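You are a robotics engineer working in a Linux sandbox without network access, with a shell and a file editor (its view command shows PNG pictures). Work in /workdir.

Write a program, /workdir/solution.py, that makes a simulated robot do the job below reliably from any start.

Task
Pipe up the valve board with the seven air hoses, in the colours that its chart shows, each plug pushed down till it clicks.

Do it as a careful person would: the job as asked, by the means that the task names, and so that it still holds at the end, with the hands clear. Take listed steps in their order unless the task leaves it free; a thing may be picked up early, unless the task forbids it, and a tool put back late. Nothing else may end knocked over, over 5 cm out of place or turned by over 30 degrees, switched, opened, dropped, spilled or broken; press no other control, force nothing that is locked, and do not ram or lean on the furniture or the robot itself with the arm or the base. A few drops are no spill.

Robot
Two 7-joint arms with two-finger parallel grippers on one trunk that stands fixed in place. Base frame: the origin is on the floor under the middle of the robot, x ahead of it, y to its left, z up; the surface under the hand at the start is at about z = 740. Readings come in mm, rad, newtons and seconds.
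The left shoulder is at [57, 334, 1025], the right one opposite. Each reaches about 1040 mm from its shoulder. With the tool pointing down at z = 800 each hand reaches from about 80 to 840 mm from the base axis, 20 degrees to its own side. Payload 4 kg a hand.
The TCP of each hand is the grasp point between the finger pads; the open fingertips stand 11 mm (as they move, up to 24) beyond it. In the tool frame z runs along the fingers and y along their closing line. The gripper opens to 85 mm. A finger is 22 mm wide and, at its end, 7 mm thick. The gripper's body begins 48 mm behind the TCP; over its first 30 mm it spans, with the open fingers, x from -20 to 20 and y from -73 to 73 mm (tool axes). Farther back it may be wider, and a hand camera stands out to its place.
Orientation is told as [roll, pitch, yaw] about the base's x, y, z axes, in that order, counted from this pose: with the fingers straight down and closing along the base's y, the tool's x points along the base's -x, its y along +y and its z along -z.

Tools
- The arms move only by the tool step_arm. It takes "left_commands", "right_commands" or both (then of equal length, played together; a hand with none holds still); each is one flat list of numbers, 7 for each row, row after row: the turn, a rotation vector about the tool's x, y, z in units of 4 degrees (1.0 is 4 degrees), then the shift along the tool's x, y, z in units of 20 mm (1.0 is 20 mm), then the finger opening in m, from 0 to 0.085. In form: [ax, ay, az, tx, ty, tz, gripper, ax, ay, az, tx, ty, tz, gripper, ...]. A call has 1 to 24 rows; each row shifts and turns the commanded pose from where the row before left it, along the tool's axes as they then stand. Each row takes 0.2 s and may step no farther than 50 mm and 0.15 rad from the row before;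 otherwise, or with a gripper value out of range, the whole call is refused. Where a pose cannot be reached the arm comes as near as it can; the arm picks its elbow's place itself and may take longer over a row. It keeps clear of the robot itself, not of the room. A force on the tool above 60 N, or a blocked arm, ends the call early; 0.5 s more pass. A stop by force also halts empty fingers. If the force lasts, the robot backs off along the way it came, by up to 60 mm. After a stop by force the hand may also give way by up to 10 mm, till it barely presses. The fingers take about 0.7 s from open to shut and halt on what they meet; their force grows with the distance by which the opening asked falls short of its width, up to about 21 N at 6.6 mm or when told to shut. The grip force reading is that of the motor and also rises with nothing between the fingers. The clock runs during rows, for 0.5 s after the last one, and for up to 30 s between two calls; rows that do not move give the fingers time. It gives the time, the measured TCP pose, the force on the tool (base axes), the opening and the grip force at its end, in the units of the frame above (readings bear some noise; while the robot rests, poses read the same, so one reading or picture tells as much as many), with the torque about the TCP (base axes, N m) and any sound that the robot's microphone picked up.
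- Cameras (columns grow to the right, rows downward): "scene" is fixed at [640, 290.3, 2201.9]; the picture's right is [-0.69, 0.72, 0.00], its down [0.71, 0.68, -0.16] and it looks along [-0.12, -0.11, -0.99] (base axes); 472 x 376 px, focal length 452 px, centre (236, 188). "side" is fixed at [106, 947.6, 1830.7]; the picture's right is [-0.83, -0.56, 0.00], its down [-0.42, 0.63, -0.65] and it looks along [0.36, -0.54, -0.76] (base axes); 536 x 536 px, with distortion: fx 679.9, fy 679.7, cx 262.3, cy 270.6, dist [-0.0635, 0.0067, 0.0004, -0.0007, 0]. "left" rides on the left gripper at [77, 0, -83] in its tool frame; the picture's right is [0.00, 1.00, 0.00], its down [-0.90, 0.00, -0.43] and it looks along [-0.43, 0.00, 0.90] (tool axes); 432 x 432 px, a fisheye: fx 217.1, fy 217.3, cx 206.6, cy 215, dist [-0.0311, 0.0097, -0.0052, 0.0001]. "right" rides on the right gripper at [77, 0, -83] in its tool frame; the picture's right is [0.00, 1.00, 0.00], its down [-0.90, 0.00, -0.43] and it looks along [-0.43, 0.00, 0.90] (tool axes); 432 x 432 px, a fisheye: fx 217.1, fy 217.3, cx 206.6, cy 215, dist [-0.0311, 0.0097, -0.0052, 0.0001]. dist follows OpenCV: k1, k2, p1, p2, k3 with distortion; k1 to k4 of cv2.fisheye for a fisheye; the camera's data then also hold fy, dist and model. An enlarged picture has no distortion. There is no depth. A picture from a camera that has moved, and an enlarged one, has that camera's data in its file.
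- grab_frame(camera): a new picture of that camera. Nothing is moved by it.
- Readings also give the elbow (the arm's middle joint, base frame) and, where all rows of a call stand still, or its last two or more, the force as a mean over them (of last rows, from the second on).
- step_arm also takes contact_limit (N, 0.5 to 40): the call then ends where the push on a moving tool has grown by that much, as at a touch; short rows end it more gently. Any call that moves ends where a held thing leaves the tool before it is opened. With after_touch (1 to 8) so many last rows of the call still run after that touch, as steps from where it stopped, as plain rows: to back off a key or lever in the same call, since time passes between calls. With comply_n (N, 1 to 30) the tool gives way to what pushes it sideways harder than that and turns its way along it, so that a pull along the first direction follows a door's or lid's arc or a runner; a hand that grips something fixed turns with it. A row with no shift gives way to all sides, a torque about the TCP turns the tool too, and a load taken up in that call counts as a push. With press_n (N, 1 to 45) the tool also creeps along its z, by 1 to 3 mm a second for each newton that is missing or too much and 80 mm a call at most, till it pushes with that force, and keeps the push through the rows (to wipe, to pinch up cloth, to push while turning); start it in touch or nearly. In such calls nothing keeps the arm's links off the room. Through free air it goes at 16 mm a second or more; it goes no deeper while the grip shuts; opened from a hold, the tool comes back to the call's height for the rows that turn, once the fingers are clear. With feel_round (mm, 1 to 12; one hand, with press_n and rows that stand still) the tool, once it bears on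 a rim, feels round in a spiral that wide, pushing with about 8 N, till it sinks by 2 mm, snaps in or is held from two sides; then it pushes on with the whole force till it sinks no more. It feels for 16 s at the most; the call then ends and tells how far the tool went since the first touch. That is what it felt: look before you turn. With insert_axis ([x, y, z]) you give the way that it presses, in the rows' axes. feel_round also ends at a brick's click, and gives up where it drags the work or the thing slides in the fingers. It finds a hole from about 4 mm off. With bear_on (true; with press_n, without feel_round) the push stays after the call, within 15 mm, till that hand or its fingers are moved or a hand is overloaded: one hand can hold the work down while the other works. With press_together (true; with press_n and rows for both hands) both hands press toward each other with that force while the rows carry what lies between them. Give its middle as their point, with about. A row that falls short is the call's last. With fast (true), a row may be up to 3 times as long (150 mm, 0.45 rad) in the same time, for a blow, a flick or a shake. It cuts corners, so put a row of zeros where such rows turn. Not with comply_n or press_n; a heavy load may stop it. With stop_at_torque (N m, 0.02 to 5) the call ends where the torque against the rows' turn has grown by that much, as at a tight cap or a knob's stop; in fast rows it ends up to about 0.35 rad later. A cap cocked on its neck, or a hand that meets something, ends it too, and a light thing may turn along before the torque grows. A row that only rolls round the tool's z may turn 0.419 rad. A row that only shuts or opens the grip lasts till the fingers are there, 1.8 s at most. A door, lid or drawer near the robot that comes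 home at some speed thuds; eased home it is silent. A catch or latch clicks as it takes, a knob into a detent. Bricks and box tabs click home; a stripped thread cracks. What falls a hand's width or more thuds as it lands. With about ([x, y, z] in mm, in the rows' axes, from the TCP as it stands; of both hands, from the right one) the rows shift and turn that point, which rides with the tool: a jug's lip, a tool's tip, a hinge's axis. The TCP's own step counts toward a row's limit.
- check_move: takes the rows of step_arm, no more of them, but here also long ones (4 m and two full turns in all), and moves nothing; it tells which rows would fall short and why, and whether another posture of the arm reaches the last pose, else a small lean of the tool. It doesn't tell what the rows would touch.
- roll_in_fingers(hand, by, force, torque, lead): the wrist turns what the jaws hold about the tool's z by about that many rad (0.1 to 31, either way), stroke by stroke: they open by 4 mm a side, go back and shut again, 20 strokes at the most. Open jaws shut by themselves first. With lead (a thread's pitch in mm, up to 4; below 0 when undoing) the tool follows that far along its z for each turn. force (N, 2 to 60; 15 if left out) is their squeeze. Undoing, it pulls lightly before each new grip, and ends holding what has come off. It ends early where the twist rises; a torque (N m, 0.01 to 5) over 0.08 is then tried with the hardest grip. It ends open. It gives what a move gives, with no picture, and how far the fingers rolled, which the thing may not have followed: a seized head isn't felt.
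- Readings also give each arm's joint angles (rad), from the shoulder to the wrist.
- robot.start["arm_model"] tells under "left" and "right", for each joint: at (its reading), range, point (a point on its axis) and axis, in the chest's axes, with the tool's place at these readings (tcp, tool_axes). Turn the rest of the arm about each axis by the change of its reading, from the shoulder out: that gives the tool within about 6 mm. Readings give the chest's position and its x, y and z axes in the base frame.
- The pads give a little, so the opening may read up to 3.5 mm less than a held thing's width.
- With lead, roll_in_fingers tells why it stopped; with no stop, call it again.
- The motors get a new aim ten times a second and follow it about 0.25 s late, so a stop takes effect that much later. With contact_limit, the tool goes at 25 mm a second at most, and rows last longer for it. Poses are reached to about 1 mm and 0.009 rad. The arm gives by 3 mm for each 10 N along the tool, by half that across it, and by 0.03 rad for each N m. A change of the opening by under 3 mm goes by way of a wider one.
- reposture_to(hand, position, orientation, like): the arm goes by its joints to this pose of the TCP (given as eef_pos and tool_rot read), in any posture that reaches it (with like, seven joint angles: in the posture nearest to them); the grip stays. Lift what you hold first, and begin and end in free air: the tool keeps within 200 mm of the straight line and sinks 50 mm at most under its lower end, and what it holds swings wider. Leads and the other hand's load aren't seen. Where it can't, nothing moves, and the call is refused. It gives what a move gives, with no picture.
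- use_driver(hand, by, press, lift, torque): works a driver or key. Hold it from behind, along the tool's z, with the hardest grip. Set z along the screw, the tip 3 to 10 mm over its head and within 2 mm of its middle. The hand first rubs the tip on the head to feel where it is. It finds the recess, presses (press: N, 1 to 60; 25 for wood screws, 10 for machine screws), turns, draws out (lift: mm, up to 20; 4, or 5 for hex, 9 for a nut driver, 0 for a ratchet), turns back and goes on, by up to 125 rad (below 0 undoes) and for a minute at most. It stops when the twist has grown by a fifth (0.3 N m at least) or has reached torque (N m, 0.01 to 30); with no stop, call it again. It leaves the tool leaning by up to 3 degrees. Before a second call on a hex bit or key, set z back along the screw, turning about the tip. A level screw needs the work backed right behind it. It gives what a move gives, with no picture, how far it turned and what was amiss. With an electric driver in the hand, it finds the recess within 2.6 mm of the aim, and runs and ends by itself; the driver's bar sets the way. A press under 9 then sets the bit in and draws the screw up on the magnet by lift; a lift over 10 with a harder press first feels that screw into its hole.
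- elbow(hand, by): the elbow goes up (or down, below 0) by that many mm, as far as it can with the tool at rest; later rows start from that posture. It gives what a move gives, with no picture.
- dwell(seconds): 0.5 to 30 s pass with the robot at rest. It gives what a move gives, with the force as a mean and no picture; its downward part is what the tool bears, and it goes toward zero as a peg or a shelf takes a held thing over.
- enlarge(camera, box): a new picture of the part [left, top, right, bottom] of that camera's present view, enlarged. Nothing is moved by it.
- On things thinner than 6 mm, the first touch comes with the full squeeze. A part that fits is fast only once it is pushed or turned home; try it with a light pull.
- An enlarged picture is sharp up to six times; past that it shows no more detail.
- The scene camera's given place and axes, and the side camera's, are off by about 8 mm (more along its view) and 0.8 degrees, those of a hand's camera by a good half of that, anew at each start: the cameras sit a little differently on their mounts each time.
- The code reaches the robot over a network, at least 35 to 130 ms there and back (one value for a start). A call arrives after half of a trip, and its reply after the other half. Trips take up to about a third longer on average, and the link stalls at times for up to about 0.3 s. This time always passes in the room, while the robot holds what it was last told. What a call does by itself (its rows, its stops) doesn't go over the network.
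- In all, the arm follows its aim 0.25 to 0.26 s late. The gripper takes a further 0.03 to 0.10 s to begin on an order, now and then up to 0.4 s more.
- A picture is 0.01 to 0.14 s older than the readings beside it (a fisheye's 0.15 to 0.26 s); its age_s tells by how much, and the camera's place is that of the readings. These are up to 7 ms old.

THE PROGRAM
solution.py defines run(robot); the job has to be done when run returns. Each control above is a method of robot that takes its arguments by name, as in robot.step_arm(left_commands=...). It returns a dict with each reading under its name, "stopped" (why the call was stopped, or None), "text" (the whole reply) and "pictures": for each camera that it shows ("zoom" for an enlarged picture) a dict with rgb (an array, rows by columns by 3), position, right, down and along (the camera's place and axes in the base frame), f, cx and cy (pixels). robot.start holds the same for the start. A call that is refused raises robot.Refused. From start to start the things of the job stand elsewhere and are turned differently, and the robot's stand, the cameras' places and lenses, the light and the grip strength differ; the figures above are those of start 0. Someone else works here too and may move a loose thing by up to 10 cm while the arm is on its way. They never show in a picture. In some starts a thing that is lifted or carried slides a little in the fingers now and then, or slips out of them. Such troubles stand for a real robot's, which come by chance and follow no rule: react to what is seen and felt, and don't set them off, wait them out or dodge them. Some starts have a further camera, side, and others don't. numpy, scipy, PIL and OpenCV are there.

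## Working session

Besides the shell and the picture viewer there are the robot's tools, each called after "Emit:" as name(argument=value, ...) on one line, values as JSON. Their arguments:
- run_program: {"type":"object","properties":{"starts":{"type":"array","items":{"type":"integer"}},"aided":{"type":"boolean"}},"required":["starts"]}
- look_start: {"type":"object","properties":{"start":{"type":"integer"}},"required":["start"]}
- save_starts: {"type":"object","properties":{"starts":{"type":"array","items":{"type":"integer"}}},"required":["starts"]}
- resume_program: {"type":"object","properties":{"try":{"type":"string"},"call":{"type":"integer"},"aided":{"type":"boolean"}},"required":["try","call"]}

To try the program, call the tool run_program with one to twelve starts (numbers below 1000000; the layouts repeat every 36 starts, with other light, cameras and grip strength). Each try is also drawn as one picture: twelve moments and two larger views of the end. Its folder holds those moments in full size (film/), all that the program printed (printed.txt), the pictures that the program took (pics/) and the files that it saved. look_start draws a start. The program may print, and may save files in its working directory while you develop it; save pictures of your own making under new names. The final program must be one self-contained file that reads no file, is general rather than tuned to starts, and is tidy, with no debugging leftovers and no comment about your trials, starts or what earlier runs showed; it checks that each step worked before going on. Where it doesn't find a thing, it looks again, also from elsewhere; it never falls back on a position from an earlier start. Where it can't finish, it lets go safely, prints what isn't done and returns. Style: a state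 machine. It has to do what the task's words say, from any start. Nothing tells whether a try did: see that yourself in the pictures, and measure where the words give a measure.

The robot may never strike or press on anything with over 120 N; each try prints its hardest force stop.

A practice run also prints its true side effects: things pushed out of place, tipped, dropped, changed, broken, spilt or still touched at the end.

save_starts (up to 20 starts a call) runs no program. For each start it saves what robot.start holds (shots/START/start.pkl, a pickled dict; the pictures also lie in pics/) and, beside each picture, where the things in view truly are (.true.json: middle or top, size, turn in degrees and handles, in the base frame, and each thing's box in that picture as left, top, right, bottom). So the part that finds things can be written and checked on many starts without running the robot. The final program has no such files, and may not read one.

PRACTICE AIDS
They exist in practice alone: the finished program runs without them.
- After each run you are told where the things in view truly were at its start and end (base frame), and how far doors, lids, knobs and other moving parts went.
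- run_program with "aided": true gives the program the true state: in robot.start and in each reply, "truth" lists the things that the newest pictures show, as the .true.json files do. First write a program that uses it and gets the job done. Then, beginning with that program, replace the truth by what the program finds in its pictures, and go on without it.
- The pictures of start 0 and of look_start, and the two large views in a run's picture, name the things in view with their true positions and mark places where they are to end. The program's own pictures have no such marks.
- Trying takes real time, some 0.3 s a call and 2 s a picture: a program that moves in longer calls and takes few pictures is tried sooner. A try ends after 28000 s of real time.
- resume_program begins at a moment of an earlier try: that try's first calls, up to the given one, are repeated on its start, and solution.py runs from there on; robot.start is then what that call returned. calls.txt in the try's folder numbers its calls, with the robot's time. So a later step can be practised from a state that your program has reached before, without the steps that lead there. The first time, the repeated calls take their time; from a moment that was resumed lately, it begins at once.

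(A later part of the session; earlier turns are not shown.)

```bash
cd /workdir && ls && wc -l src/*.py dev/*.py && cat build.sh && cat src/a_geometry.py
```

```text
__pycache__
build.sh
dev
old
pics
runs
shots
solution.py
src
start0
v
   169 src/a_geometry.py
    78 src/b_board.py
   250 src/c_plugs.py
   222 src/d_arms.py
   188 src/e_plan.py
   346 src/f_job.py
    13 dev/an1.py
    37 dev/an2.py
    27 dev/an3.py
    74 dev/base.py
    84 dev/base2.py
     7 dev/common.py
    19 dev/e1.py
    45 dev/e2.py
    24 dev/e3.py
     4 dev/ed.py
    78 dev/fake.py
    61 dev/hooks.py
    33 dev/ik1.py
    23 dev/lib.py
     9 dev/mosaic.py
    47 dev/p1.py
    40 dev/p2.py
    39 dev/p3.py
    31 dev/p4.py
    13 dev/pics.py
     8 dev/show.py
    12 dev/t1.py
    16 dev/t2.py
     7 dev/t3.py
    14 dev/t4.py
    15 dev/t5.py
     5 dev/t6.py
    16 dev/x1.py
  2054 total
#!/bin/bash
# build.sh [run_dir call]  -> development build, optionally resuming the job state saved at that call
cd /workdir; cat src/[a-y]_*.py dev/hooks.py > solution.py
if [ -n "$1" ]; then python3 - "$1" "$2" <<'P'
import sys,pickle,base64,numpy as np
d='/workdir/runs/'+sys.argv[1]; S=[s for s in pickle.load(open(d+'/states.pkl','rb')) if s[0]==int(sys.argv[2])][0]
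st=pickle.load(open(d+'/log.pkl','rb'))[0][2]; st={k:v for k,v in st.items() if k!='truth'}
st['pictures']={k:{**v,'rgb':np.zeros((432,432,0),np.uint8)} for k,v in st['pictures'].items() if k in('left','right')}
t=open('solution.py').read().replace('#RESUME','RESUME=%r'%base64.b64encode(pickle.dumps((S[1],S[2],st)))); open('solution.py','w').write(t); print('resume at',S[1])
P
fi
[ -n "$3" ] && cat dev/$3.py >> solution.py
python3 -m py_compile solution.py && wc -l solution.py
import copy
import itertools

import cv2
import numpy as np
from scipy.optimize import least_squares
from scipy.spatial.transform import Rotation

DEG = np.pi / 180
UP = np.array([0.0, 0.0, 1.0])
HANDS = ("left", "right")
OTHER = {"left": "right", "right": "left"}
SIDE = {"left": 1, "right": -1}

# The chart, in the order of work: each line's valve port, its other port, its hose's colour, and the hand for the valve.
CHART = [("2A", "RAM OUT", "blue", "left"), ("2B", "RAM BACK", "white", "right"), ("1B", "SLIDE BACK", "white", "left"),
         ("3A", "CLAMP OUT", "blue", "right"), ("1A", "SLIDE OUT", "blue", "left"), ("3B", "CLAMP BACK", "white", "right"),
         ("P", "AIR", "red", "left")]

# The board: x and y from port 2A (x toward the chart), z as in the base frame.
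TABLE_Z = 740.0
PLATE_Z = 750.0
PLATE = (-245.0, 45.0, -185.0, 190.0)
PORTS = {"P": (0, 155, 789), "1A": (0, 100, 789), "1B": (0, 60, 789), "2A": (0, 0, 789),
         "2B": (0, -40, 789), "3A": (0, -100, 789), "3B": (0, -140, 789),
         "AIR": (-124, 155.3, 796.7), "RAM OUT": (-99, 80, 799), "RAM BACK": (-184, 80, 799),
         "SLIDE OUT": (-99, -20, 799), "SLIDE BACK": (-164, -20, 799),
         "CLAMP OUT": (-99, -120, 799), "CLAMP BACK": (-144, -120, 799)}
HOLE_R = 4.0
WALL_Y = -610.0

ELBOW_ROOM = 105.0  # what the elbow's middle keeps from the wall
WRIST = 310.0  # from the TCP back to the wrist
UPPER_ARM, FOREARM = 421.0, 314.0
REACH = 726.0  # the longest way from shoulder to wrist

# The hand camera in the tool frame: its place and its right, down and along axes as columns.
CAMERA_AT = np.array([77.0, 0.0, -83.0])
CAMERA_AXES = np.array([[0, -0.9026, -0.4305], [1, 0, 0], [0, -0.4305, 0.9026]])


def unit(v):
    v = np.asarray(v, float)
    return v / np.linalg.norm(v, axis=-1, keepdims=True)


def length(v):
    return float(np.linalg.norm(v))


def turn(vector):
    return Rotation.from_rotvec(vector).as_matrix()


def turn_vector(matrix):
    return Rotation.from_matrix(matrix).as_rotvec()


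def angle_between(a, b):
    return float(np.degrees(np.arccos(np.clip(unit(a) @ unit(b), -1, 1))))


def heading(degrees):
    return np.array([np.cos(degrees * DEG), np.sin(degrees * DEG), 0.0])


def azimuth(v):
    return float(np.degrees(np.arctan2(v[1], v[0])))


def tool_axes(angles):
    """The tool's axes for [roll, pitch, yaw] in degrees."""
    return Rotation.from_euler("xyz", angles, degrees=True).as_matrix() * [-1, 1, -1]


def pose(point, pitch, yaw, tool_point=(0, 0, 0), roll=0.0):
    """The pose [x, y, z, roll, pitch, yaw] that brings a point of the tool to a point of the room."""
    angles = [roll, pitch, yaw]
    return np.r_[np.asarray(point, float) - tool_axes(angles) @ tool_point, angles]


def shifted(q, by):
    return q + np.r_[by, 0, 0, 0]


def wrist(q):
    return q[:3] - WRIST * tool_axes(q[3:])[:, 2]


class Board:
    """Where the valve board lies."""

    def __init__(self, x, y, yaw, z=0.0):
        self.origin = np.array([x, y, z], float)
        self.yaw = yaw
        self.axes = turn(UP * yaw * DEG)

    def to_base(self, points):
        return np.asarray(points, float) @ self.axes.T + self.origin

    def to_board(self, points):
        return (np.asarray(points, float) - self.origin) @ self.axes

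    def port(self, name):
        return self.to_base(PORTS[name])

    def covers(self, points):
        x, y, _ = np.moveaxis(self.to_board(points), -1, 0)
        return (x > PLATE[0]) & (x < PLATE[1]) & (y > PLATE[2]) & (y < PLATE[3])

    def floor(self, points):
        """The height of the table or the plate under points."""
        return np.where(self.covers(points), PLATE_Z, TABLE_Z)


class View:
    """A hand camera's picture with the tool pose that it was taken from."""

    def __init__(self, picture, tcp, mount=(CAMERA_AT, CAMERA_AXES)):
        self.picture = picture
        self.rgb = picture["rgb"]
        self.f = picture["f"]
        self.focal = np.array([picture["f"], picture.get("fy", picture["f"])])
        self.centre = np.array([picture["cx"], picture["cy"]])
        self.fisheye = picture.get("model") == "fisheye"
        self.tcp = np.asarray(tcp, float)
        self.tool = np.column_stack([picture[k] for k in ("right", "down", "along")]) @ CAMERA_AXES.T
        self.position = self.tcp + self.tool @ mount[0]
        self.axes = self.tool @ mount[1]

    def mounted(self, mount):
        return View(self.picture, self.tcp, mount)

    def project(self, points):
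        d = (np.asarray(points, float) - self.position) @ self.axes
        if not self.fisheye:
            return self.centre + self.focal * d[..., :2] / np.maximum(d[..., 2:], 1e-3)
        r = np.maximum(np.hypot(d[..., 0], d[..., 1]), 1e-9)
        t = np.minimum(np.arctan2(r, d[..., 2]), 1.5)
        bent = t * np.polyval(np.r_[self.picture["dist"][::-1], 1], t * t)
        return self.centre + self.focal * d[..., :2] * (bent / r)[..., None]

    def shows(self, pixels, margin=2):
        height, width = self.rgb.shape[:2]
        inside = np.all((pixels >= margin) & (pixels <= np.array([width, height]) - 1 - margin), axis=-1)
        if self.fisheye:
            inside &= np.linalg.norm(pixels - self.centre, axis=-1) < 0.5 * width
        return inside

    def past_fingers(self, points):
        """Whether points are seen clear of the hand's own fingers."""
        d = (points - self.position) @ self.tool
        return d[..., 0] > -0.57 * d[..., 2]

    def in_tool_frame(self):
        view = copy.copy(self)
        view.position, view.axes = (self.position - self.tcp) @ self.tool, self.tool.T @ self.axes
        return view

    def sample(self, image, pixels):
        """Values of an image of this view at an array (rows, columns, 2) of pixel places."""
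        places = (pixels - 0.5).astype(np.float32)
        return cv2.remap(image, places[..., 0], places[..., 1], cv2.INTER_LINEAR, borderMode=cv2.BORDER_REPLICATE)


def level_grid(low, high, z, cell):
    """Points of a level plane; rows run along x and columns along y."""
    x, y = np.meshgrid(np.arange(low[0], high[0], cell), np.arange(low[1], high[1], cell), indexing="ij")
    return np.dstack([x, y, np.full_like(x, z, dtype=float)])
```

```bash
cd /workdir && cat src/c_plugs.py
```

```text
# A plug, along its axis from the front of its coloured body (its nose).
TIP_LENGTH, TIP_R = 12.0, 4.0
BODY_LENGTH, BODY_R = 28.0, 6.5
FERRULE_LENGTH, FERRULE_R = 7.0, 3.75
HOSE_LENGTH = 350.0
LYING_Z = TABLE_Z + BODY_R
COLOURS = ("red", "blue", "white")


class Plug:
    """A plug's colour, its nose and the direction in which its tip points."""

    def __init__(self, colour, nose, axis, score=0.0):
        self.colour = colour
        self.nose = np.asarray(nose, float)
        self.axis = unit(axis)
        self.score = score
        self.mate = None

    def at(self, station):
        return self.nose + station * self.axis

    @property
    def middle(self):
        return self.at(-BODY_LENGTH / 2)

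    def from_tool(self, q):
        """This plug, given in the frame of a tool at a pose, in the base frame."""
        return Plug(self.colour, q[:3] + tool_axes(q[3:]) @ self.nose, tool_axes(q[3:]) @ self.axis, self.score)

    def to_tool(self, q):
        return Plug(self.colour, (self.nose - q[:3]) @ tool_axes(q[3:]), self.axis @ tool_axes(q[3:]), self.score)

    def slid(self, by):
        return Plug(self.colour, self.at(by), self.axis)

    def shifted(self, by):
        return Plug(self.colour, self.nose + by, self.axis, self.score)

    def dipped(self, dip):
        axis = unit(self.axis * [1, 1, 0]) * np.cos(dip * DEG) - UP * np.sin(dip * DEG)
        return Plug(self.colour, self.middle + axis * BODY_LENGTH / 2, axis)

    def centred(self):
        """In a tool's frame: as the closing fingers leave it."""
        return Plug(self.colour, self.nose * [1, 0, 1], self.axis * [1, 0, 1])

    def gap(self, board):
        """In the base frame: how far its lowest point is above the table or the plate."""
        ends = np.array([self.at(station) for station in (TIP_LENGTH, 0, -BODY_LENGTH)])
        return float(np.min(ends[:, 2] - np.array([TIP_R, BODY_R, BODY_R]) * np.cos(self.dip * DEG) - board.floor(ends)))

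    @property
    def slant(self):
        """In a tool's frame: the angle from the fingers' direction toward the camera."""
        return float(np.degrees(np.arctan2(self.axis[0], self.axis[2])))

    @property
    def dip(self):
        """In the base frame: how far the tip points below the level."""
        return float(np.degrees(np.arcsin(-self.axis[2])))


def likeness(rgb, colour):
    """How much each pixel looks like a hose colour: 0 for the table, about 1 for a well-lit plug."""
    red, green, blue = np.moveaxis(rgb.astype(np.float32), -1, 0)
    if colour == "red":
        return np.maximum(red - np.maximum(green, blue) - 10, 0) / 130
    if colour == "blue":
        return np.maximum(blue - red - 15, 0) / 120
    least, most = np.minimum(np.minimum(red, green), blue), np.maximum(np.maximum(red, green), blue)
    return np.maximum(least - np.maximum(most - least - 20, 0) - 80, 0) / 140


def plug_masks(yaw, cell):
    """Filters about the middle of a plug's body that lies along a yaw: its quarters, and its surroundings."""
    half = int(24 / cell)
    spots = np.dstack(np.mgrid[-half:half + 1, -half:half + 1]) * cell
    along, across = spots @ heading(yaw)[:2], spots @ heading(yaw + 90)[:2]

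    def box(a, b, c, d):
        mask = (np.clip(np.minimum(along - a, b - along) / cell + 0.5, 0, 1)
                * np.clip(np.minimum(across - c, d - across) / cell + 0.5, 0, 1))
        return (mask / mask.sum()).astype(np.float32)

    quarters = [box(a, a + 10, c, c + 3) for a in (-12.5, 2.5) for c in (-5.5, 2.5)]
    flanks = (box(-13, 13, 8, 11) + box(-13, 13, -11, -8)) / 2
    shoulders = sum(box(a, a + 5, c, c + 3) for a in (-21, 16) for c in (-7.5, 4.5)) / 4
    return quarters, 0.6 * flanks + 0.4 * shoulders


def plug_scores(tint, cell, yaws):
    """For a picture of a plane: how much a plug's body shows at each place, and at which of some yaws."""
    scores = []
    for yaw in yaws:
        quarters, round_it = plug_masks(yaw, cell)
        body = np.min([cv2.filter2D(tint, -1, mask) for mask in quarters], axis=0)
        scores.append(body - cv2.filter2D(tint, -1, round_it))
    return np.max(scores, axis=0), np.array(yaws)[np.argmax(scores, axis=0)]


def find_hanging(views, expected):
    """The plug that hangs tip down near an expected place, by the crossing of its sights in some views."""
    cell, system, target = 1.0, 1e-3 * np.eye(3), 1e-3 * expected.middle
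    for view in views:
        across = unit(np.cross(UP, expected.middle - view.position))
        up, right = np.mgrid[-70:70:cell, -70:70:cell]
        grid = expected.middle + up[..., None] * UP + right[..., None] * across
        pixels = view.project(grid)
        score = plug_scores(view.sample(likeness(view.rgb, expected.colour), pixels) * view.shows(pixels), cell, (-10, 0, 10))[0]
        score *= np.exp(-(up ** 2 + right ** 2) / 8000)
        point = grid[np.unravel_index(score.argmax(), score.shape)]
        sight = unit(point - view.position)
        system, target = system + np.eye(3) - np.outer(sight, sight), target + point - sight * (sight @ point)
    return fit_plug(views, Plug(expected.colour, np.linalg.solve(system, target) - UP * BODY_LENGTH / 2, -UP))


def find_plugs(view, colour, low, high, z=LYING_Z, hidden=None):
    """Plugs of a colour that lie about level at a height within a box of the base frame, best first."""
    cell = 1.5
    grid = level_grid(low, high, z, cell)
    pixels = view.project(grid)
    best, best_yaw = plug_scores(view.sample(likeness(view.rgb, colour), pixels) * view.shows(pixels), cell, range(0, 180, 10))
    if hidden is not None:
        best[hidden(grid)] = 0
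    plugs = []
    while best.max() > (0.42 if colour == "white" else 0.25) and len(plugs) < 8:
        i, j = np.unravel_index(best.argmax(), best.shape)
        middle, axis = grid[i, j], heading(best_yaw[i, j])
        if hose_showing(view, colour, middle, axis) > hose_showing(view, colour, middle, -axis):
            axis = -axis
        plugs.append(Plug(colour, middle + axis * BODY_LENGTH / 2, axis, float(best[i, j])))
        offset = grid - middle
        best[(np.abs(offset @ axis) < 26) & (np.abs(offset @ np.cross(UP, axis)) < 10)] = 0
    return plugs


def hose_showing(view, colour, middle, way):
    """How clearly a hose leaves a plug's body in a direction."""
    tint = likeness(view.rgb, colour)
    across = unit(np.cross(way, view.position - middle))
    run = np.arange(0, 16, 1.0)[:, None]
    lines = np.array([middle + way * (27 + run) + across * (offset + bend * run)
                      for offset in np.arange(-4, 4.1, 1.0) for bend in (-0.3, -0.15, 0, 0.15, 0.3)])
    centre, left, right = (view.sample(tint, view.project(lines + k * across)) for k in (0, -4.5, 4.5))
    return float((centre - (left + right) / 2).mean(axis=1).max())


def pair_plugs(view, plugs):
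    """Follows each plug's hose over the table and notes the plug at its other end as its mate."""
    step = 7.0
    for plug in plugs:
        tint = cv2.GaussianBlur(likeness(view.rgb, plug.colour), (0, 0), 0.6)
        places = plug.at(-BODY_LENGTH - FERRULE_LENGTH)[None] * [1, 1, 0] + UP * (TABLE_Z + 3)
        yaws, costs = np.array([azimuth(-plug.axis) * DEG]), np.zeros(1)
        bends = np.array([-30, -20, -12, -6, 0, 6, 12, 20, 30]) * DEG
        ends = []
        for count in range(1, int(1.15 * HOSE_LENGTH / step)):
            yaws = (yaws[:, None] + bends).ravel()
            ways = np.c_[np.cos(yaws), np.sin(yaws), np.zeros_like(yaws)]
            places = np.repeat(places, len(bends), axis=0) + step * ways
            line = places[:, None] - ways[:, None] * np.array([0, 0.5])[:, None] * step
            centre, left, right = (view.sample(tint, view.project(line + k * np.cross(UP, ways)[:, None])).mean(axis=1)
                                   for k in (0, -5, 5))
            seen = np.clip((centre - np.minimum(left, right)) / 0.35, 0, 1)
            costs = (costs[:, None] + 1.5 * bends ** 2).ravel() + 1 - seen
            order = np.argsort(costs)
            cells = np.round(np.c_[places[order, :2] / 2, yaws[order] / 0.2]).astype(int)
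            keep = order[np.sort(np.unique(cells, axis=0, return_index=True)[1])[:150]]
            places, yaws, costs, ways = places[keep], yaws[keep], costs[keep], ways[keep]
            for other in plugs:
                if other is not plug and other.colour == plug.colour and count * step > 0.85 * HOSE_LENGTH:
                    gap = np.linalg.norm((places - other.at(-BODY_LENGTH - FERRULE_LENGTH))[:, :2], axis=1)
                    ends += [(cost, other) for cost in costs[(gap < 6) & (ways @ other.axis > 0.8)]]
        cost, mate = min(ends, key=lambda end: end[0], default=(np.inf, None))
        plug.mate = mate if cost < 14 else None


def body_outline(plug, eye):
    """Points of the edge of a plug's coloured body as seen from an eye, and for each a point just outside."""
    toward = eye - plug.nose
    station = toward @ plug.axis
    distance = length(toward - station * plug.axis)
    near = unit(toward - station * plug.axis)
    side = np.cross(plug.axis, near)
    points, outward = [], []
    for sign in (-1, 1):
        normal = near * BODY_R / distance + sign * side * np.sqrt(1 - (BODY_R / distance) ** 2)
        for s in np.linspace(2.5, BODY_LENGTH - 2.5, 10):
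            points.append(plug.at(-s) + BODY_R * normal)
            outward.append(normal)
    for end, way, metal in ((0, 1, TIP_R), (-BODY_LENGTH, -1, FERRULE_R)):
        face_shows = way * (station - end) > 0
        for across in (-4.9, -4.4, -2.5, -1.2, 0, 1.2, 2.5, 4.4, 4.9):
            radius = metal if face_shows and abs(across) < metal else BODY_R - 0.6
            depth = np.sqrt(radius ** 2 - across ** 2) * (-1 if face_shows and abs(across) > metal else 1)
            points.append(plug.at(end) + across * side + depth * near)
            outward.append(way * plug.axis)
    return np.array(points), np.array(points) + np.array(outward)


def edge_marks(view, tint, plug, reach):
    """For each outline point: the pixel of the picture's edge near it, the edge's normal and its strength."""
    points, outside = body_outline(plug, view.position)
    pixels = view.project(points)
    normals = unit(view.project(outside) - pixels)
    scale = view.f / length(plug.middle - view.position)
    gap = max(1.0, 0.3 * scale)
    offsets = np.arange(-reach * scale - 1, reach * scale + 1.01, 0.25)
    inner, outer = (view.sample(tint, pixels[:, None] + normals[:, None] * (offsets + k)[:, None]) for k in (-gap, gap))
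    drop = np.maximum(inner - outer, 0)
    peak = (drop * (1 - 0.4 * (offsets / offsets[-1]) ** 2)).argmax(axis=1)
    weight = drop ** 3 * (np.abs(offsets - offsets[peak][:, None]) < 1.5 * gap) + 1e-9
    found = pixels + normals * (weight @ offsets / weight.sum(axis=1))[:, None]
    strength = np.clip(drop.max(axis=1) / 0.3, 0, 1) * view.shows(found)
    return found, normals / scale, strength


def fit_plug(views, plug, spread=(20, 20, 20), lean=0.3):
    """Fits a plug to the edges in some views; its score is the least share of its outline that a view confirms."""
    tints = [cv2.GaussianBlur(likeness(view.rgb, plug.colour), (0, 0), 0.8) for view in views]
    level = unit(np.cross(UP + [1e-3, 0, 0], plug.axis))
    swings = np.array([level, np.cross(plug.axis, level)])

    def moved(x):
        axis = unit(plug.axis + x[3:] @ swings)
        return Plug(plug.colour, plug.middle + x[:3] + axis * BODY_LENGTH / 2, axis)

    def misses(x, marks):
        return [((view.project(body_outline(moved(x), view.position)[0]) - found) * normals).sum(axis=1)
                for view, (found, normals, _) in zip(views, marks)]

    def errors(x, marks):
        weighted = [miss * strength / 0.15 for miss, (_, _, strength) in zip(misses(x, marks), marks)]
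        return np.concatenate(weighted + [x / np.r_[spread, 0.5, lean]])

    x = np.zeros(5)
    for reach in (4.0, 2.5, 1.2, 0.7):
        marks = [edge_marks(view, tint, moved(x), reach) for view, tint in zip(views, tints)]
        x = least_squares(errors, x, args=(marks,), loss="soft_l1", x_scale=[1, 1, 1, 0.05, 0.05], max_nfev=8).x
    fitted = moved(x)
    fitted.score = min(float(np.mean((np.abs(miss) < 0.5) * strength))
                       for miss, (_, _, strength) in zip(misses(x, marks), marks))
    return fitted


def best_fit(views, guesses, **limits):
    return max((fit_plug(views, guess, **limits) for guess in guesses), key=lambda plug: plug.score)
```

```bash
cd /workdir && cat src/d_arms.py src/e_plan.py
```

```text
class Trouble(Exception):
    """A step did not work."""


class Linkage:
    """One arm's joints, to tell ahead what rows will do to them."""

    def __init__(self, start, hand):
        model, chest, axes = start["arm_model"][hand], np.array(start["chest position"]), np.array(start["chest axes"])
        self.zero, self.limits = np.array(model["at"]), np.array(model["range"])
        self.points = chest + np.vstack([model["point"], model["tcp"]]) @ axes
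        self.axes = np.vstack([model["axis"], model["tool_axes"]]) @ axes

    def placed(self, joints):
        """Points on the seven joints and the TCP; the joints' axes and the tool's."""
        points, axes = self.points.copy(), self.axes.copy()
        for i, change in enumerate(joints - self.zero):
            rotation = turn(axes[i] * change)
            points[i:] = (points[i:] - points[i]) @ rotation.T + points[i]
            axes[i:] = axes[i:] @ rotation.T
        return points, axes

    def follow(self, joints, q, swing=0.0):
        """The joints after the least change that reaches a near pose, the elbow swung left by about so many rad."""
        for step in range(3):
            points, axes = self.placed(joints)
            rates = np.r_[np.cross(axes[:7], points[7] - points[:7]).T / 1000, axes[:7].T]
            miss = np.r_[(q[:3] - points[7]) / 1000, turn_vector(tool_axes(q[3:]) @ axes[7:])]
            joints = joints + rates.T @ np.linalg.solve(rates @ rates.T + 1e-4 * np.eye(6), miss)
            if swing and step == 0:
                idle = np.linalg.svd(rates)[2][-1]
                joints = joints + idle * swing / ((idle[:3] @ axes[:3]) @ unit(points[1] - points[5]))
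        return joints

    def excess(self, joints, track, wall_y):
        """How far a track would take the elbow past its room by the wall, or a joint past its range, in mm."""
        worst = 0.0
        for q in track:
            joints = self.follow(joints, q)
            beyond = np.max(np.maximum(self.limits[:, 0] - joints, joints - self.limits[:, 1])) + 0.04
            worst = max(worst, 300 * beyond, wall_y + ELBOW_ROOM - self.placed(joints)[0][3, 1])
        return worst


class Arms:
    """Moves the two hands through poses [x, y, z, roll, pitch, yaw], with the yaw counted on past a half turn."""

    def __init__(self, robot):
        self.robot = robot
        self.reading = robot.start
        self.aim = {hand: np.zeros(6) for hand in HANDS}
        self.grip = {hand: 85.0 for hand in HANDS}
        self.mount = {hand: (CAMERA_AT, CAMERA_AXES) for hand in HANDS}
        self.linkage = {hand: Linkage(robot.start, hand) for hand in HANDS}
        self.shoulder = {hand: self.linkage[hand].points[1] for hand in HANDS}
        self.heard = ""
        for hand in HANDS:
            self.take_bearings(hand)

    def note(self, *words):
        pass

    def take_bearings(self, hand):
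        """Takes the measured pose as the aim, its yaw on the turn that the last joint stands in."""
        q = self.measured(hand)
        self.aim[hand][5] = self.bearing(hand, q) + SIDE[hand] * (180 - self.reading[hand + "_joint angles"][6] / DEG)
        self.aim[hand] = self.measured(hand)

    def bearing(self, hand, q):
        return azimuth(wrist(q) - self.shoulder[hand])

    def wound(self, hand, q):
        """How far into its turn the last joint stands at a pose: it goes from 5 to 355 degrees."""
        return SIDE[hand] * (q[5] - self.bearing(hand, q))

    def unwound(self, hand, q):
        """The same pose with its yaw on the turn that the last joint can reach."""
        return np.r_[q[:5], q[5] - SIDE[hand] * 360 * (self.wound(hand, q) // 360)]

    def measured(self, hand):
        q = np.r_[self.reading[hand + "_eef_pos"], np.degrees(self.reading[hand + "_tool_rot"])]
        q[5] += 360 * np.round((self.aim[hand][5] - q[5]) / 360)
        return q

    def point(self, hand, tool_point):
        q = self.measured(hand)
        return q[:3] + tool_axes(q[3:]) @ tool_point

    def opening(self, hand):
        return self.reading[hand + "_opening"]

    def force(self, hand):
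        return np.array(self.reading[hand + "_wrist_force"])

    def tracks(self, ways, speed):
        """Rows of poses along the hands' waypoints, which they pass together, easing in and out."""
        ways = {hand: np.vstack([self.aim[hand], way]) for hand, way in ways.items()}
        rows = {}
        for hand, way in ways.items():
            step = np.diff(way, axis=0)
            rows[hand] = np.maximum(np.linalg.norm(step[:, :3], axis=1) / (0.2 * speed), np.linalg.norm(step[:, 3:], axis=1) / 8)
        marks = np.r_[0, np.cumsum(np.max(list(rows.values()), axis=0) + 1e-6)]
        longest = marks[-1]
        pace = np.ones(int(np.ceil(longest + (1.1 if longest > 2 else 0))))
        if longest > 2:
            pace[[0, -1]] = 0.5, 0.4
        share = np.cumsum(pace) / pace.sum()
        return {hand: np.column_stack([np.interp(share * longest, marks, column) for column in way.T])
                for hand, way in ways.items()}

    def commands(self, tracks):
        commands = {}
        for hand, track in tracks.items():
            rows = []
            for a, b in zip(np.vstack([self.aim[hand], track]), track):
                axes = tool_axes(a[3:])
                rows += [*turn_vector(axes.T @ tool_axes(b[3:])) / (4 * DEG), *(b[:3] - a[:3]) @ axes / 20, self.grip[hand] / 1000]
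            commands[hand + "_commands"] = [float(value) for value in rows]
        return commands

    def move(self, speed=230.0, options=None, **ways):
        """Follows the waypoints; tells whether the hands got to their ends."""
        tracks = self.tracks(ways, speed)
        self.heard = ""
        for first in range(0, len(next(iter(tracks.values()))), 24):
            part = {hand: track[first:first + 24] for hand, track in tracks.items()}
            self.reading = self.robot.step_arm(**self.commands(part), **(options or {}))
            self.heard += " ".join(line for line in self.reading["text"].splitlines() if "heard" in line)
            cut_short = bool(self.reading["stopped"]) or "out of reach" in self.reading["text"]
            for hand, track in part.items():
                self.aim[hand] = track[-1]
                if cut_short:
                    self.take_bearings(hand)
            if cut_short:
                return False
        return True

    def go(self, speed=230.0, options=None, **ways):
        if not self.move(speed, options, **ways):
            raise Trouble("a hand was stopped on its way: " + (self.reading["stopped"] or "out of reach"))

    def settle(self, hand, q, within=0.6):
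        """Steps off what a move has left between the tool and a pose."""
        for _ in range(2):
            miss = self.measured(hand) - q
            if length(miss[:3]) < within and length(miss[3:]) < 0.6:
                break
            self.aim[hand] = self.measured(hand)
            self.go(**{hand: q})

    def set_grip(self, hand, opening):
        self.grip[hand] = opening
        self.move(**{hand: self.aim[hand]})

    def route(self, hand, target, height):
        """Waypoints that rise to a height, cross over, nearly upright where the hand turns far, and come down."""
        start, end = self.aim[hand].copy(), target.copy()
        rise = np.clip(length((end - start)[:2]) * 2, 0, None)
        top = min(height, max(start[2], end[2]) + rise)
        start[2], end[2] = max(start[2], top), max(end[2], top)
        share = np.linspace(0, 1, 11)
        way = start + share[:, None] * (end - start)
        if abs(end[5] - start[5]) > 60:
            limit = 20 + 70 * np.clip(np.abs(share - 0.5) * 5 - 1.5, 0, 1)
            way[:, 4] = np.clip(way[:, 4], -limit, limit)
            way[:, 5] = start[5] + np.clip(share * 1.3 - 0.15, 0, 1) * (end[5] - start[5])
        return [self.drawn_in(hand, q) for q in way] + [target]

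    def joints(self, hand):
        return np.array(self.reading[hand + "_joint angles"])

    def reposture(self, hand, q, like=None):
        """Goes to a pose by the joints, into the posture nearest to a given one, or else with the elbow up."""
        if like is None:
            bearing = self.bearing(hand, q)
            last = np.clip(180 - SIDE[hand] * (q[5] - bearing), -165, 165) * DEG
            like = np.array([-SIDE[hand] * bearing * DEG, 0.5, 0.0, 1.5, 0.0, 1.2, last])
        self.reading = self.robot.reposture_to(hand=hand, position=q[:3].tolist(), like=like.tolist(),
                                               orientation=(((q[3:] + 180) % 360 - 180) * DEG).tolist())
        self.take_bearings(hand)

    def prepare(self, hand, way, wall_y):
        """Swings the elbow first where a way would take it to the wall or a joint to its end."""
        linkage, track = self.linkage[hand], self.tracks({hand: way}, 300)[hand]
        postures = [self.joints(hand)]
        options = [(linkage.excess(postures[0], track, wall_y), [])]
        for swing in (0.17, -0.17) if options[0][0] else ():
            del postures[1:]
            for count in range(1, 7):
                postures.append(linkage.follow(postures[-1], self.aim[hand], swing))
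                options.append((linkage.excess(postures[-1], track, wall_y) + count, postures[:0:-2][::-1]))
                if options[-1][0] == count:
                    break
        if options[0][0]: self.note("elbow", hand, np.array([o[0] for o in options]))
        q = self.aim[hand]
        for posture in min(options, key=lambda option: option[0])[1]:
            self.reposture(hand, q, posture)

    def look(self, hand, point=None, half=50):
        """The hand camera's whole picture, or the enlarged part of it round a point."""
        if point is None:
            picture = self.robot.grab_frame(camera=hand)["pictures"][hand]
        else:
            whole = View(self.robot.start["pictures"][hand], np.zeros(3))
            q = self.measured(hand)
            whole.position, whole.axes = self.point(hand, self.mount[hand][0]), tool_axes(q[3:]) @ self.mount[hand][1]
            u, v = np.clip(whole.project(point), half, np.array(whole.rgb.shape[1::-1]) - half).astype(int).tolist()
            picture = self.robot.enlarge(camera=hand, box=[u - half, v - half, u + half, v + half])["pictures"]["zoom"]
        return View(picture, self.reading[hand + "_eef_pos"], self.mount[hand])

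    def stretch(self, hand, q):
        """Distance from shoulder to wrist at a pose."""
        return length(wrist(q) - self.shoulder[hand])

    def drawn_in(self, hand, q):
        """The pose, shifted toward the shoulder as far as the arm's length asks."""
        toward = unit((self.shoulder[hand] - q[:3]) * [1, 1, 0])
        while self.stretch(hand, q) > REACH - 8 and length((self.shoulder[hand] - q[:3])[:2]) > 200:
            q = shifted(q, 5 * toward)
        return q


# Ways to hold a plug, as its place in the tool frame.
FINGER_END = 24.0
BY_BODY = Plug(None, (14, 0, FINGER_END - 6), (1, 0, 0))  # from above, to lift it off the table
BY_TIP = Plug(None, (12.5, 0, FINGER_END - 7), (-1, 0, 0))  # from above, to hand it over
SLANTED = Plug(None, (8.1, 0, FINGER_END + 9.2), (0.5, 0, 0.866))  # in the air, to push it in

# The hand in the tool frame: the corners of its half-open fingertips, and balls as x, y, z and radius.
FINGER_CORNERS = np.array([(x, y, FINGER_END) for x in (-11, 11) for y in (-17, 17)])
HAND_BALLS = np.array([(0, 9, 12, 10), (0, -9, 12, 10), (0, 20, -12, 13), (0, -20, -12, 13), (0, 30, -38, 16),
                       (0, -30, -38, 16), (0, 25, -65, 24), (0, -25, -65, 24), (0, 0, -105, 44), (77, 0, -90, 20),
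                       (-45, 0, -120, 18), (0, 0, -160, 48), (60, 25, -180, 25), (60, -25, -180, 25),
                       (0, 0, -230, 48), (0, 0, -310, 62)], float)

# What stands about, as boxes in the board's frame: the valves, the air block and cylinders, the bin, the tools, the wall.
BOXES = np.array([[(-30, -165, 700), (45, 180, 790)], [(-147, 132, 700), (-101, 178, 797)],
                  [(-225, 65, 700), (-85, 95, 799)], [(-205, -35, 700), (-85, -5, 799)],
                  [(-185, -135, 700), (-85, -105, 799)], [(115, 400, 700), (400, 700, 875)],
                  [(105, -700, 700), (400, -230, 860)], [(-900, -900, 0), (400, WALL_Y, 3000)]], float)


def hand_balls(q):
    return q[:3] + HAND_BALLS[:, :3] @ tool_axes(q[3:]).T


def hands_gap(a, b):
    """The least distance between two hands at their poses."""
    distances = np.linalg.norm(hand_balls(a)[:, None] - hand_balls(b), axis=2)
    return float((distances - HAND_BALLS[:, 3] - HAND_BALLS[:, 3:]).min())


def drawn_back(q, by):
    return shifted(q, -by * tool_axes(q[3:])[:, 2])


def upright_pose(held, nose, yaw):
    """The pose that puts a held plug's nose at a point, its tip straight down."""
    return pose(nose, -held.slant, yaw, held.nose)


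def dangling(held, q):
    """The plug at the other end of the hose, where it hangs from a plug that a hand holds at a pose."""
    plug, dips = held.from_tool(q), (-90, -45, 0, 40, 90)
    behind, below = np.interp(plug.dip, dips, (0, 45, 70, 70, 44)), np.interp(plug.dip, dips, (408, 395, 365, 336, 313))
    return Plug(plug.colour, plug.at(-11.5) + np.sign(held.slant) * behind * heading(q[5]) - below * UP, -UP)


class Planner:
    """Chooses poses that the arms reach and that keep the hands clear of the things on the table."""

    def __init__(self, arms, board):
        self.arms = arms
        self.board = board
        self.seated = set()
        self.chart_edge = {1: 60.0, -1: 60.0}

    def note_chart(self, view, side):
        """Notes how near the chart's foot comes to the hoses on one side of the board."""
        spots = level_grid((30, min(205 * side, 360 * side)), (170, max(205 * side, 360 * side)), TABLE_Z, 2.0)
        light = view.sample(likeness(view.rgb, "white"), view.project(self.board.to_base(spots))) > 0.4
        wide = cv2.morphologyEx(light.astype(np.uint8), cv2.MORPH_OPEN, np.ones((10, 10), np.uint8)) > 0
        self.chart_edge[side] = float(np.clip(spots[wide][:, 0].min(initial=150), 50, 150))

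    def room(self, q):
        """The least distance from the hand at a pose to anything but the table and the hoses."""
        centres = self.board.to_board(hand_balls(q))
        boxes = np.array([*BOXES, *(np.add(PORTS[port], [(-6, -6, 0), (6, 6, 45)]) for port in self.seated)])
        outside = np.maximum(np.maximum(boxes[:, 0] - centres[:, None], centres[:, None] - boxes[:, 1]), 0)
        gaps = np.linalg.norm(outside, axis=2).min(axis=1)
        x, y, z = centres.T
        edge = np.where(np.abs(y) < 200, 60, np.where(y > 0, self.chart_edge[1], self.chart_edge[-1]))
        chart = np.max([0.87 * (edge - x) + 0.5 * (z - TABLE_Z), np.abs(y) - 360, z - 1010], axis=0)
        return float((np.minimum(gaps, chart) - HAND_BALLS[:, 3]).min())

    def crowding(self, q):
        """How deep the hand at a pose reaches into the arches of the hoses that are plugged in."""
        angles = np.linspace(0.3, np.pi - 0.3, 9)[:, None]
        arches = [np.add(PORTS[a], np.subtract(PORTS[b], PORTS[a]) * (1 - np.cos(angles)) / 2) + UP * (35 + 70 * np.sin(angles))
                  for a, b, _, _ in CHART if a in self.seated and b in self.seated]
        centres = self.board.to_board(hand_balls(q))
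        return sum(max(20 - (np.linalg.norm(arch[:, None] - centres, axis=2) - HAND_BALLS[:, 3]).min(), 0) for arch in arches)

    def strain(self, hand, q):
        """Zero for an easy pose, growing as the arm nears its length or the end of a joint."""
        to_wrist = wrist(q) - self.arms.shoulder[hand]
        span, wound = length(to_wrist), self.arms.wound(hand, q)
        if not 300 < span < REACH or not 8 < wound < 352:
            return np.inf
        bend = np.arccos((span ** 2 + FOREARM ** 2 - UPPER_ARM ** 2) / (2 * FOREARM * span))
        rise = np.arcsin(to_wrist[2] / span) - bend
        folded = angle_between(heading(azimuth(to_wrist)) * np.cos(rise) + UP * np.sin(rise), tool_axes(q[3:])[:, 2])
        if folded > 112:
            return np.inf
        return (max(span - 660, 0) + max(400 - span, 0) + 3 * max(abs(wound - 180) - 150, 0) + 3 * max(folded - 95, 0)
                + 3 * max(25 - folded, 0))

    def grasp_pose(self, hand, plug, grasp, roll=0.0):
        """The pose in which a hand has a lying plug in a grasp from above."""
        way = np.sign(grasp.slant)
        askew = np.clip(plug.dip, -10, 24)
        q = pose(plug.nose, -way * (plug.dip - askew), azimuth(-way * plug.axis), grasp.nose + [0.08 * abs(askew), 0, 0], roll)
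        corners = q[:3] + FINGER_CORNERS @ tool_axes(q[3:]).T
        q[2] += max(np.max(self.board.floor(corners) + 0.8 - corners[:, 2]), 0)
        q = self.arms.unwound(hand, q)
        wound = self.arms.wound(hand, q)
        q[5] += SIDE[hand] * (np.clip(wound, 14, 346) - wound)
        return q

    def best_grasp(self, hand, plug, grasp):
        """The cost and the roll of the best way to take a lying plug in a grasp."""
        options = []
        for roll in (0, 5, -5, 10, -10, 14, -14):
            q = self.grasp_pose(hand, plug, grasp, roll)
            room = self.room(q)
            cost = 0.5 * self.strain(hand, shifted(q, 25 * UP)) + 4 * abs(roll) + 5 * max(12 - room, 0)
            options.append((cost if room > -3 else np.inf, roll))
        return min(options)

    def best_insertion(self, ports, shunned):
        """The yaws at which the hands best stand at their ports together, away from those that are shunned."""
        choices = []
        for hand, port in ports.items():
            liked = 270 if PORTS[port][0] == 0 else 0
            options = []
            for wound in range(-60, 391, 10):
                q = upright_pose(SLANTED, self.board.port(port), SIDE[hand] * wound)
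                strain = max(self.strain(hand, q), self.strain(hand, drawn_back(q, 70)))
                if strain < np.inf:
                    room = min(self.room(q), self.room(shifted(q, 15 * UP - 40 * heading(q[5]))))
                    options.append((0.5 * strain + (wound - liked) ** 2 / 150 + 10 * max(6 - room, 0) + self.crowding(q)
                                    + sum(60 for yaw in shunned.get(port, ()) if abs(yaw - q[5]) < 25), q))
            choices.append(sorted(options, key=lambda option: option[0])[:15])
        best = min(itertools.product(*choices), key=lambda pair: sum(cost for cost, _ in pair)
                   + (10 * max(25 - hands_gap(pair[0][1], pair[1][1]), 0) if len(pair) > 1 else 0))
        return {hand: q[5] for hand, (_, q) in zip(ports, best)}

    def raised_pose(self, hand, held, nose, yaw=None):
        """The cost and the pose of the best way to hold a plug up so that the other one hangs at a point."""
        bearing, options = azimuth(nose - self.arms.shoulder[hand]), []
        if yaw is None:
            stances = [(pitch, bearing + SIDE[hand] * wound) for pitch in (15, 35, 55) for wound in (110, 145)]
        else:
            stances = [(-held.slant, yaw)]
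        for stance in stances:
            q = pose(np.zeros(3), *stance)
            q = shifted(q, nose - dangling(held, q).nose)
            options.append((self.strain(hand, q) + 10 * max(40 - self.room(q), 0), q))
        return min(options, key=lambda option: option[0])

    def best_hang(self, holder, held, yaws, near):
        """The holder's pose and the taker's yaw for taking a hanging plug, if it can be over the bare table."""
        taker, options = OTHER[holder], []
        for x, y in itertools.product(range(-220, -59, 40), (-290, -245, -140, -50, 50, 140, 245, 290)):
            nose = self.board.to_base([x, y, 835 if abs(y) > 200 else 915])
            place = 0.3 * abs(x + 140) + (0 if abs(y) > 200 else 150) + 0.1 * length((nose - near)[:2])
            for turned in (0, -25, 25, -50, 50):
                cost, raised = self.raised_pose(holder, held, nose, yaws[holder] + turned if holder in yaws else None)
                take = upright_pose(SLANTED, nose, yaws[taker] + turned)
                cost += max(self.strain(taker, take), self.strain(taker, drawn_back(take, 90)))
                if cost < np.inf:
                    cost += 10 * max(15 - self.room(take), 0) + 5 * max(40 - hands_gap(raised, drawn_back(take, 90)), 0)
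                    options.append((cost + place + 0.5 * abs(turned) + self.crowding(take), raised, take[5]))
        if not options:
            raise Trouble("there is no place where both hands reach the hose")
        return min(options, key=lambda option: option[0])[1:]

    def giving_pose(self, hand, held, nose, yaw):
        return self.arms.unwound(hand, pose(nose, 15 - held.slant / 2, yaw, held.nose))

    def best_handover(self, giver, held, anchor):
        """The giver's best pose for handing over a plug that it has by the tip, its hose being fast at an anchor."""
        side, taker, options = SIDE[giver], OTHER[giver], []
        for x, y, yaw in itertools.product(range(-240, -39, 40), range(-120, 281, 40), (70, 90, 110)):
            nose = self.board.to_base([x, side * y, 935])
            away = length((nose - anchor)[:2])
            give = self.giving_pose(giver, held, nose, side * yaw)
            take = self.arms.unwound(taker, taking_pose(held.from_tool(give), give[5]))
            cost = (abs(away - 150) + 3 * max(away - 190, 0) + 0.2 * abs(x + 140) + 0.5 * abs(yaw - 90) + 0.1 * abs(y - 200)
                    + self.strain(giver, give) + self.strain(taker, drawn_back(take, 70)) + self.strain(taker, take))
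            options.append((cost + 5 * max(30 - self.room(drawn_back(give, 70)), 0), give))
        return min(options, key=lambda option: option[0])[1]


def taking_pose(plug, yaw):
    """The pose at a yaw that has a plug, pointing about down, in the slanted grasp."""
    lean = np.degrees(np.arctan2(plug.axis @ heading(yaw), -plug.axis[2]))
    return pose(plug.nose, -SLANTED.slant - lean, yaw, SLANTED.nose)
```

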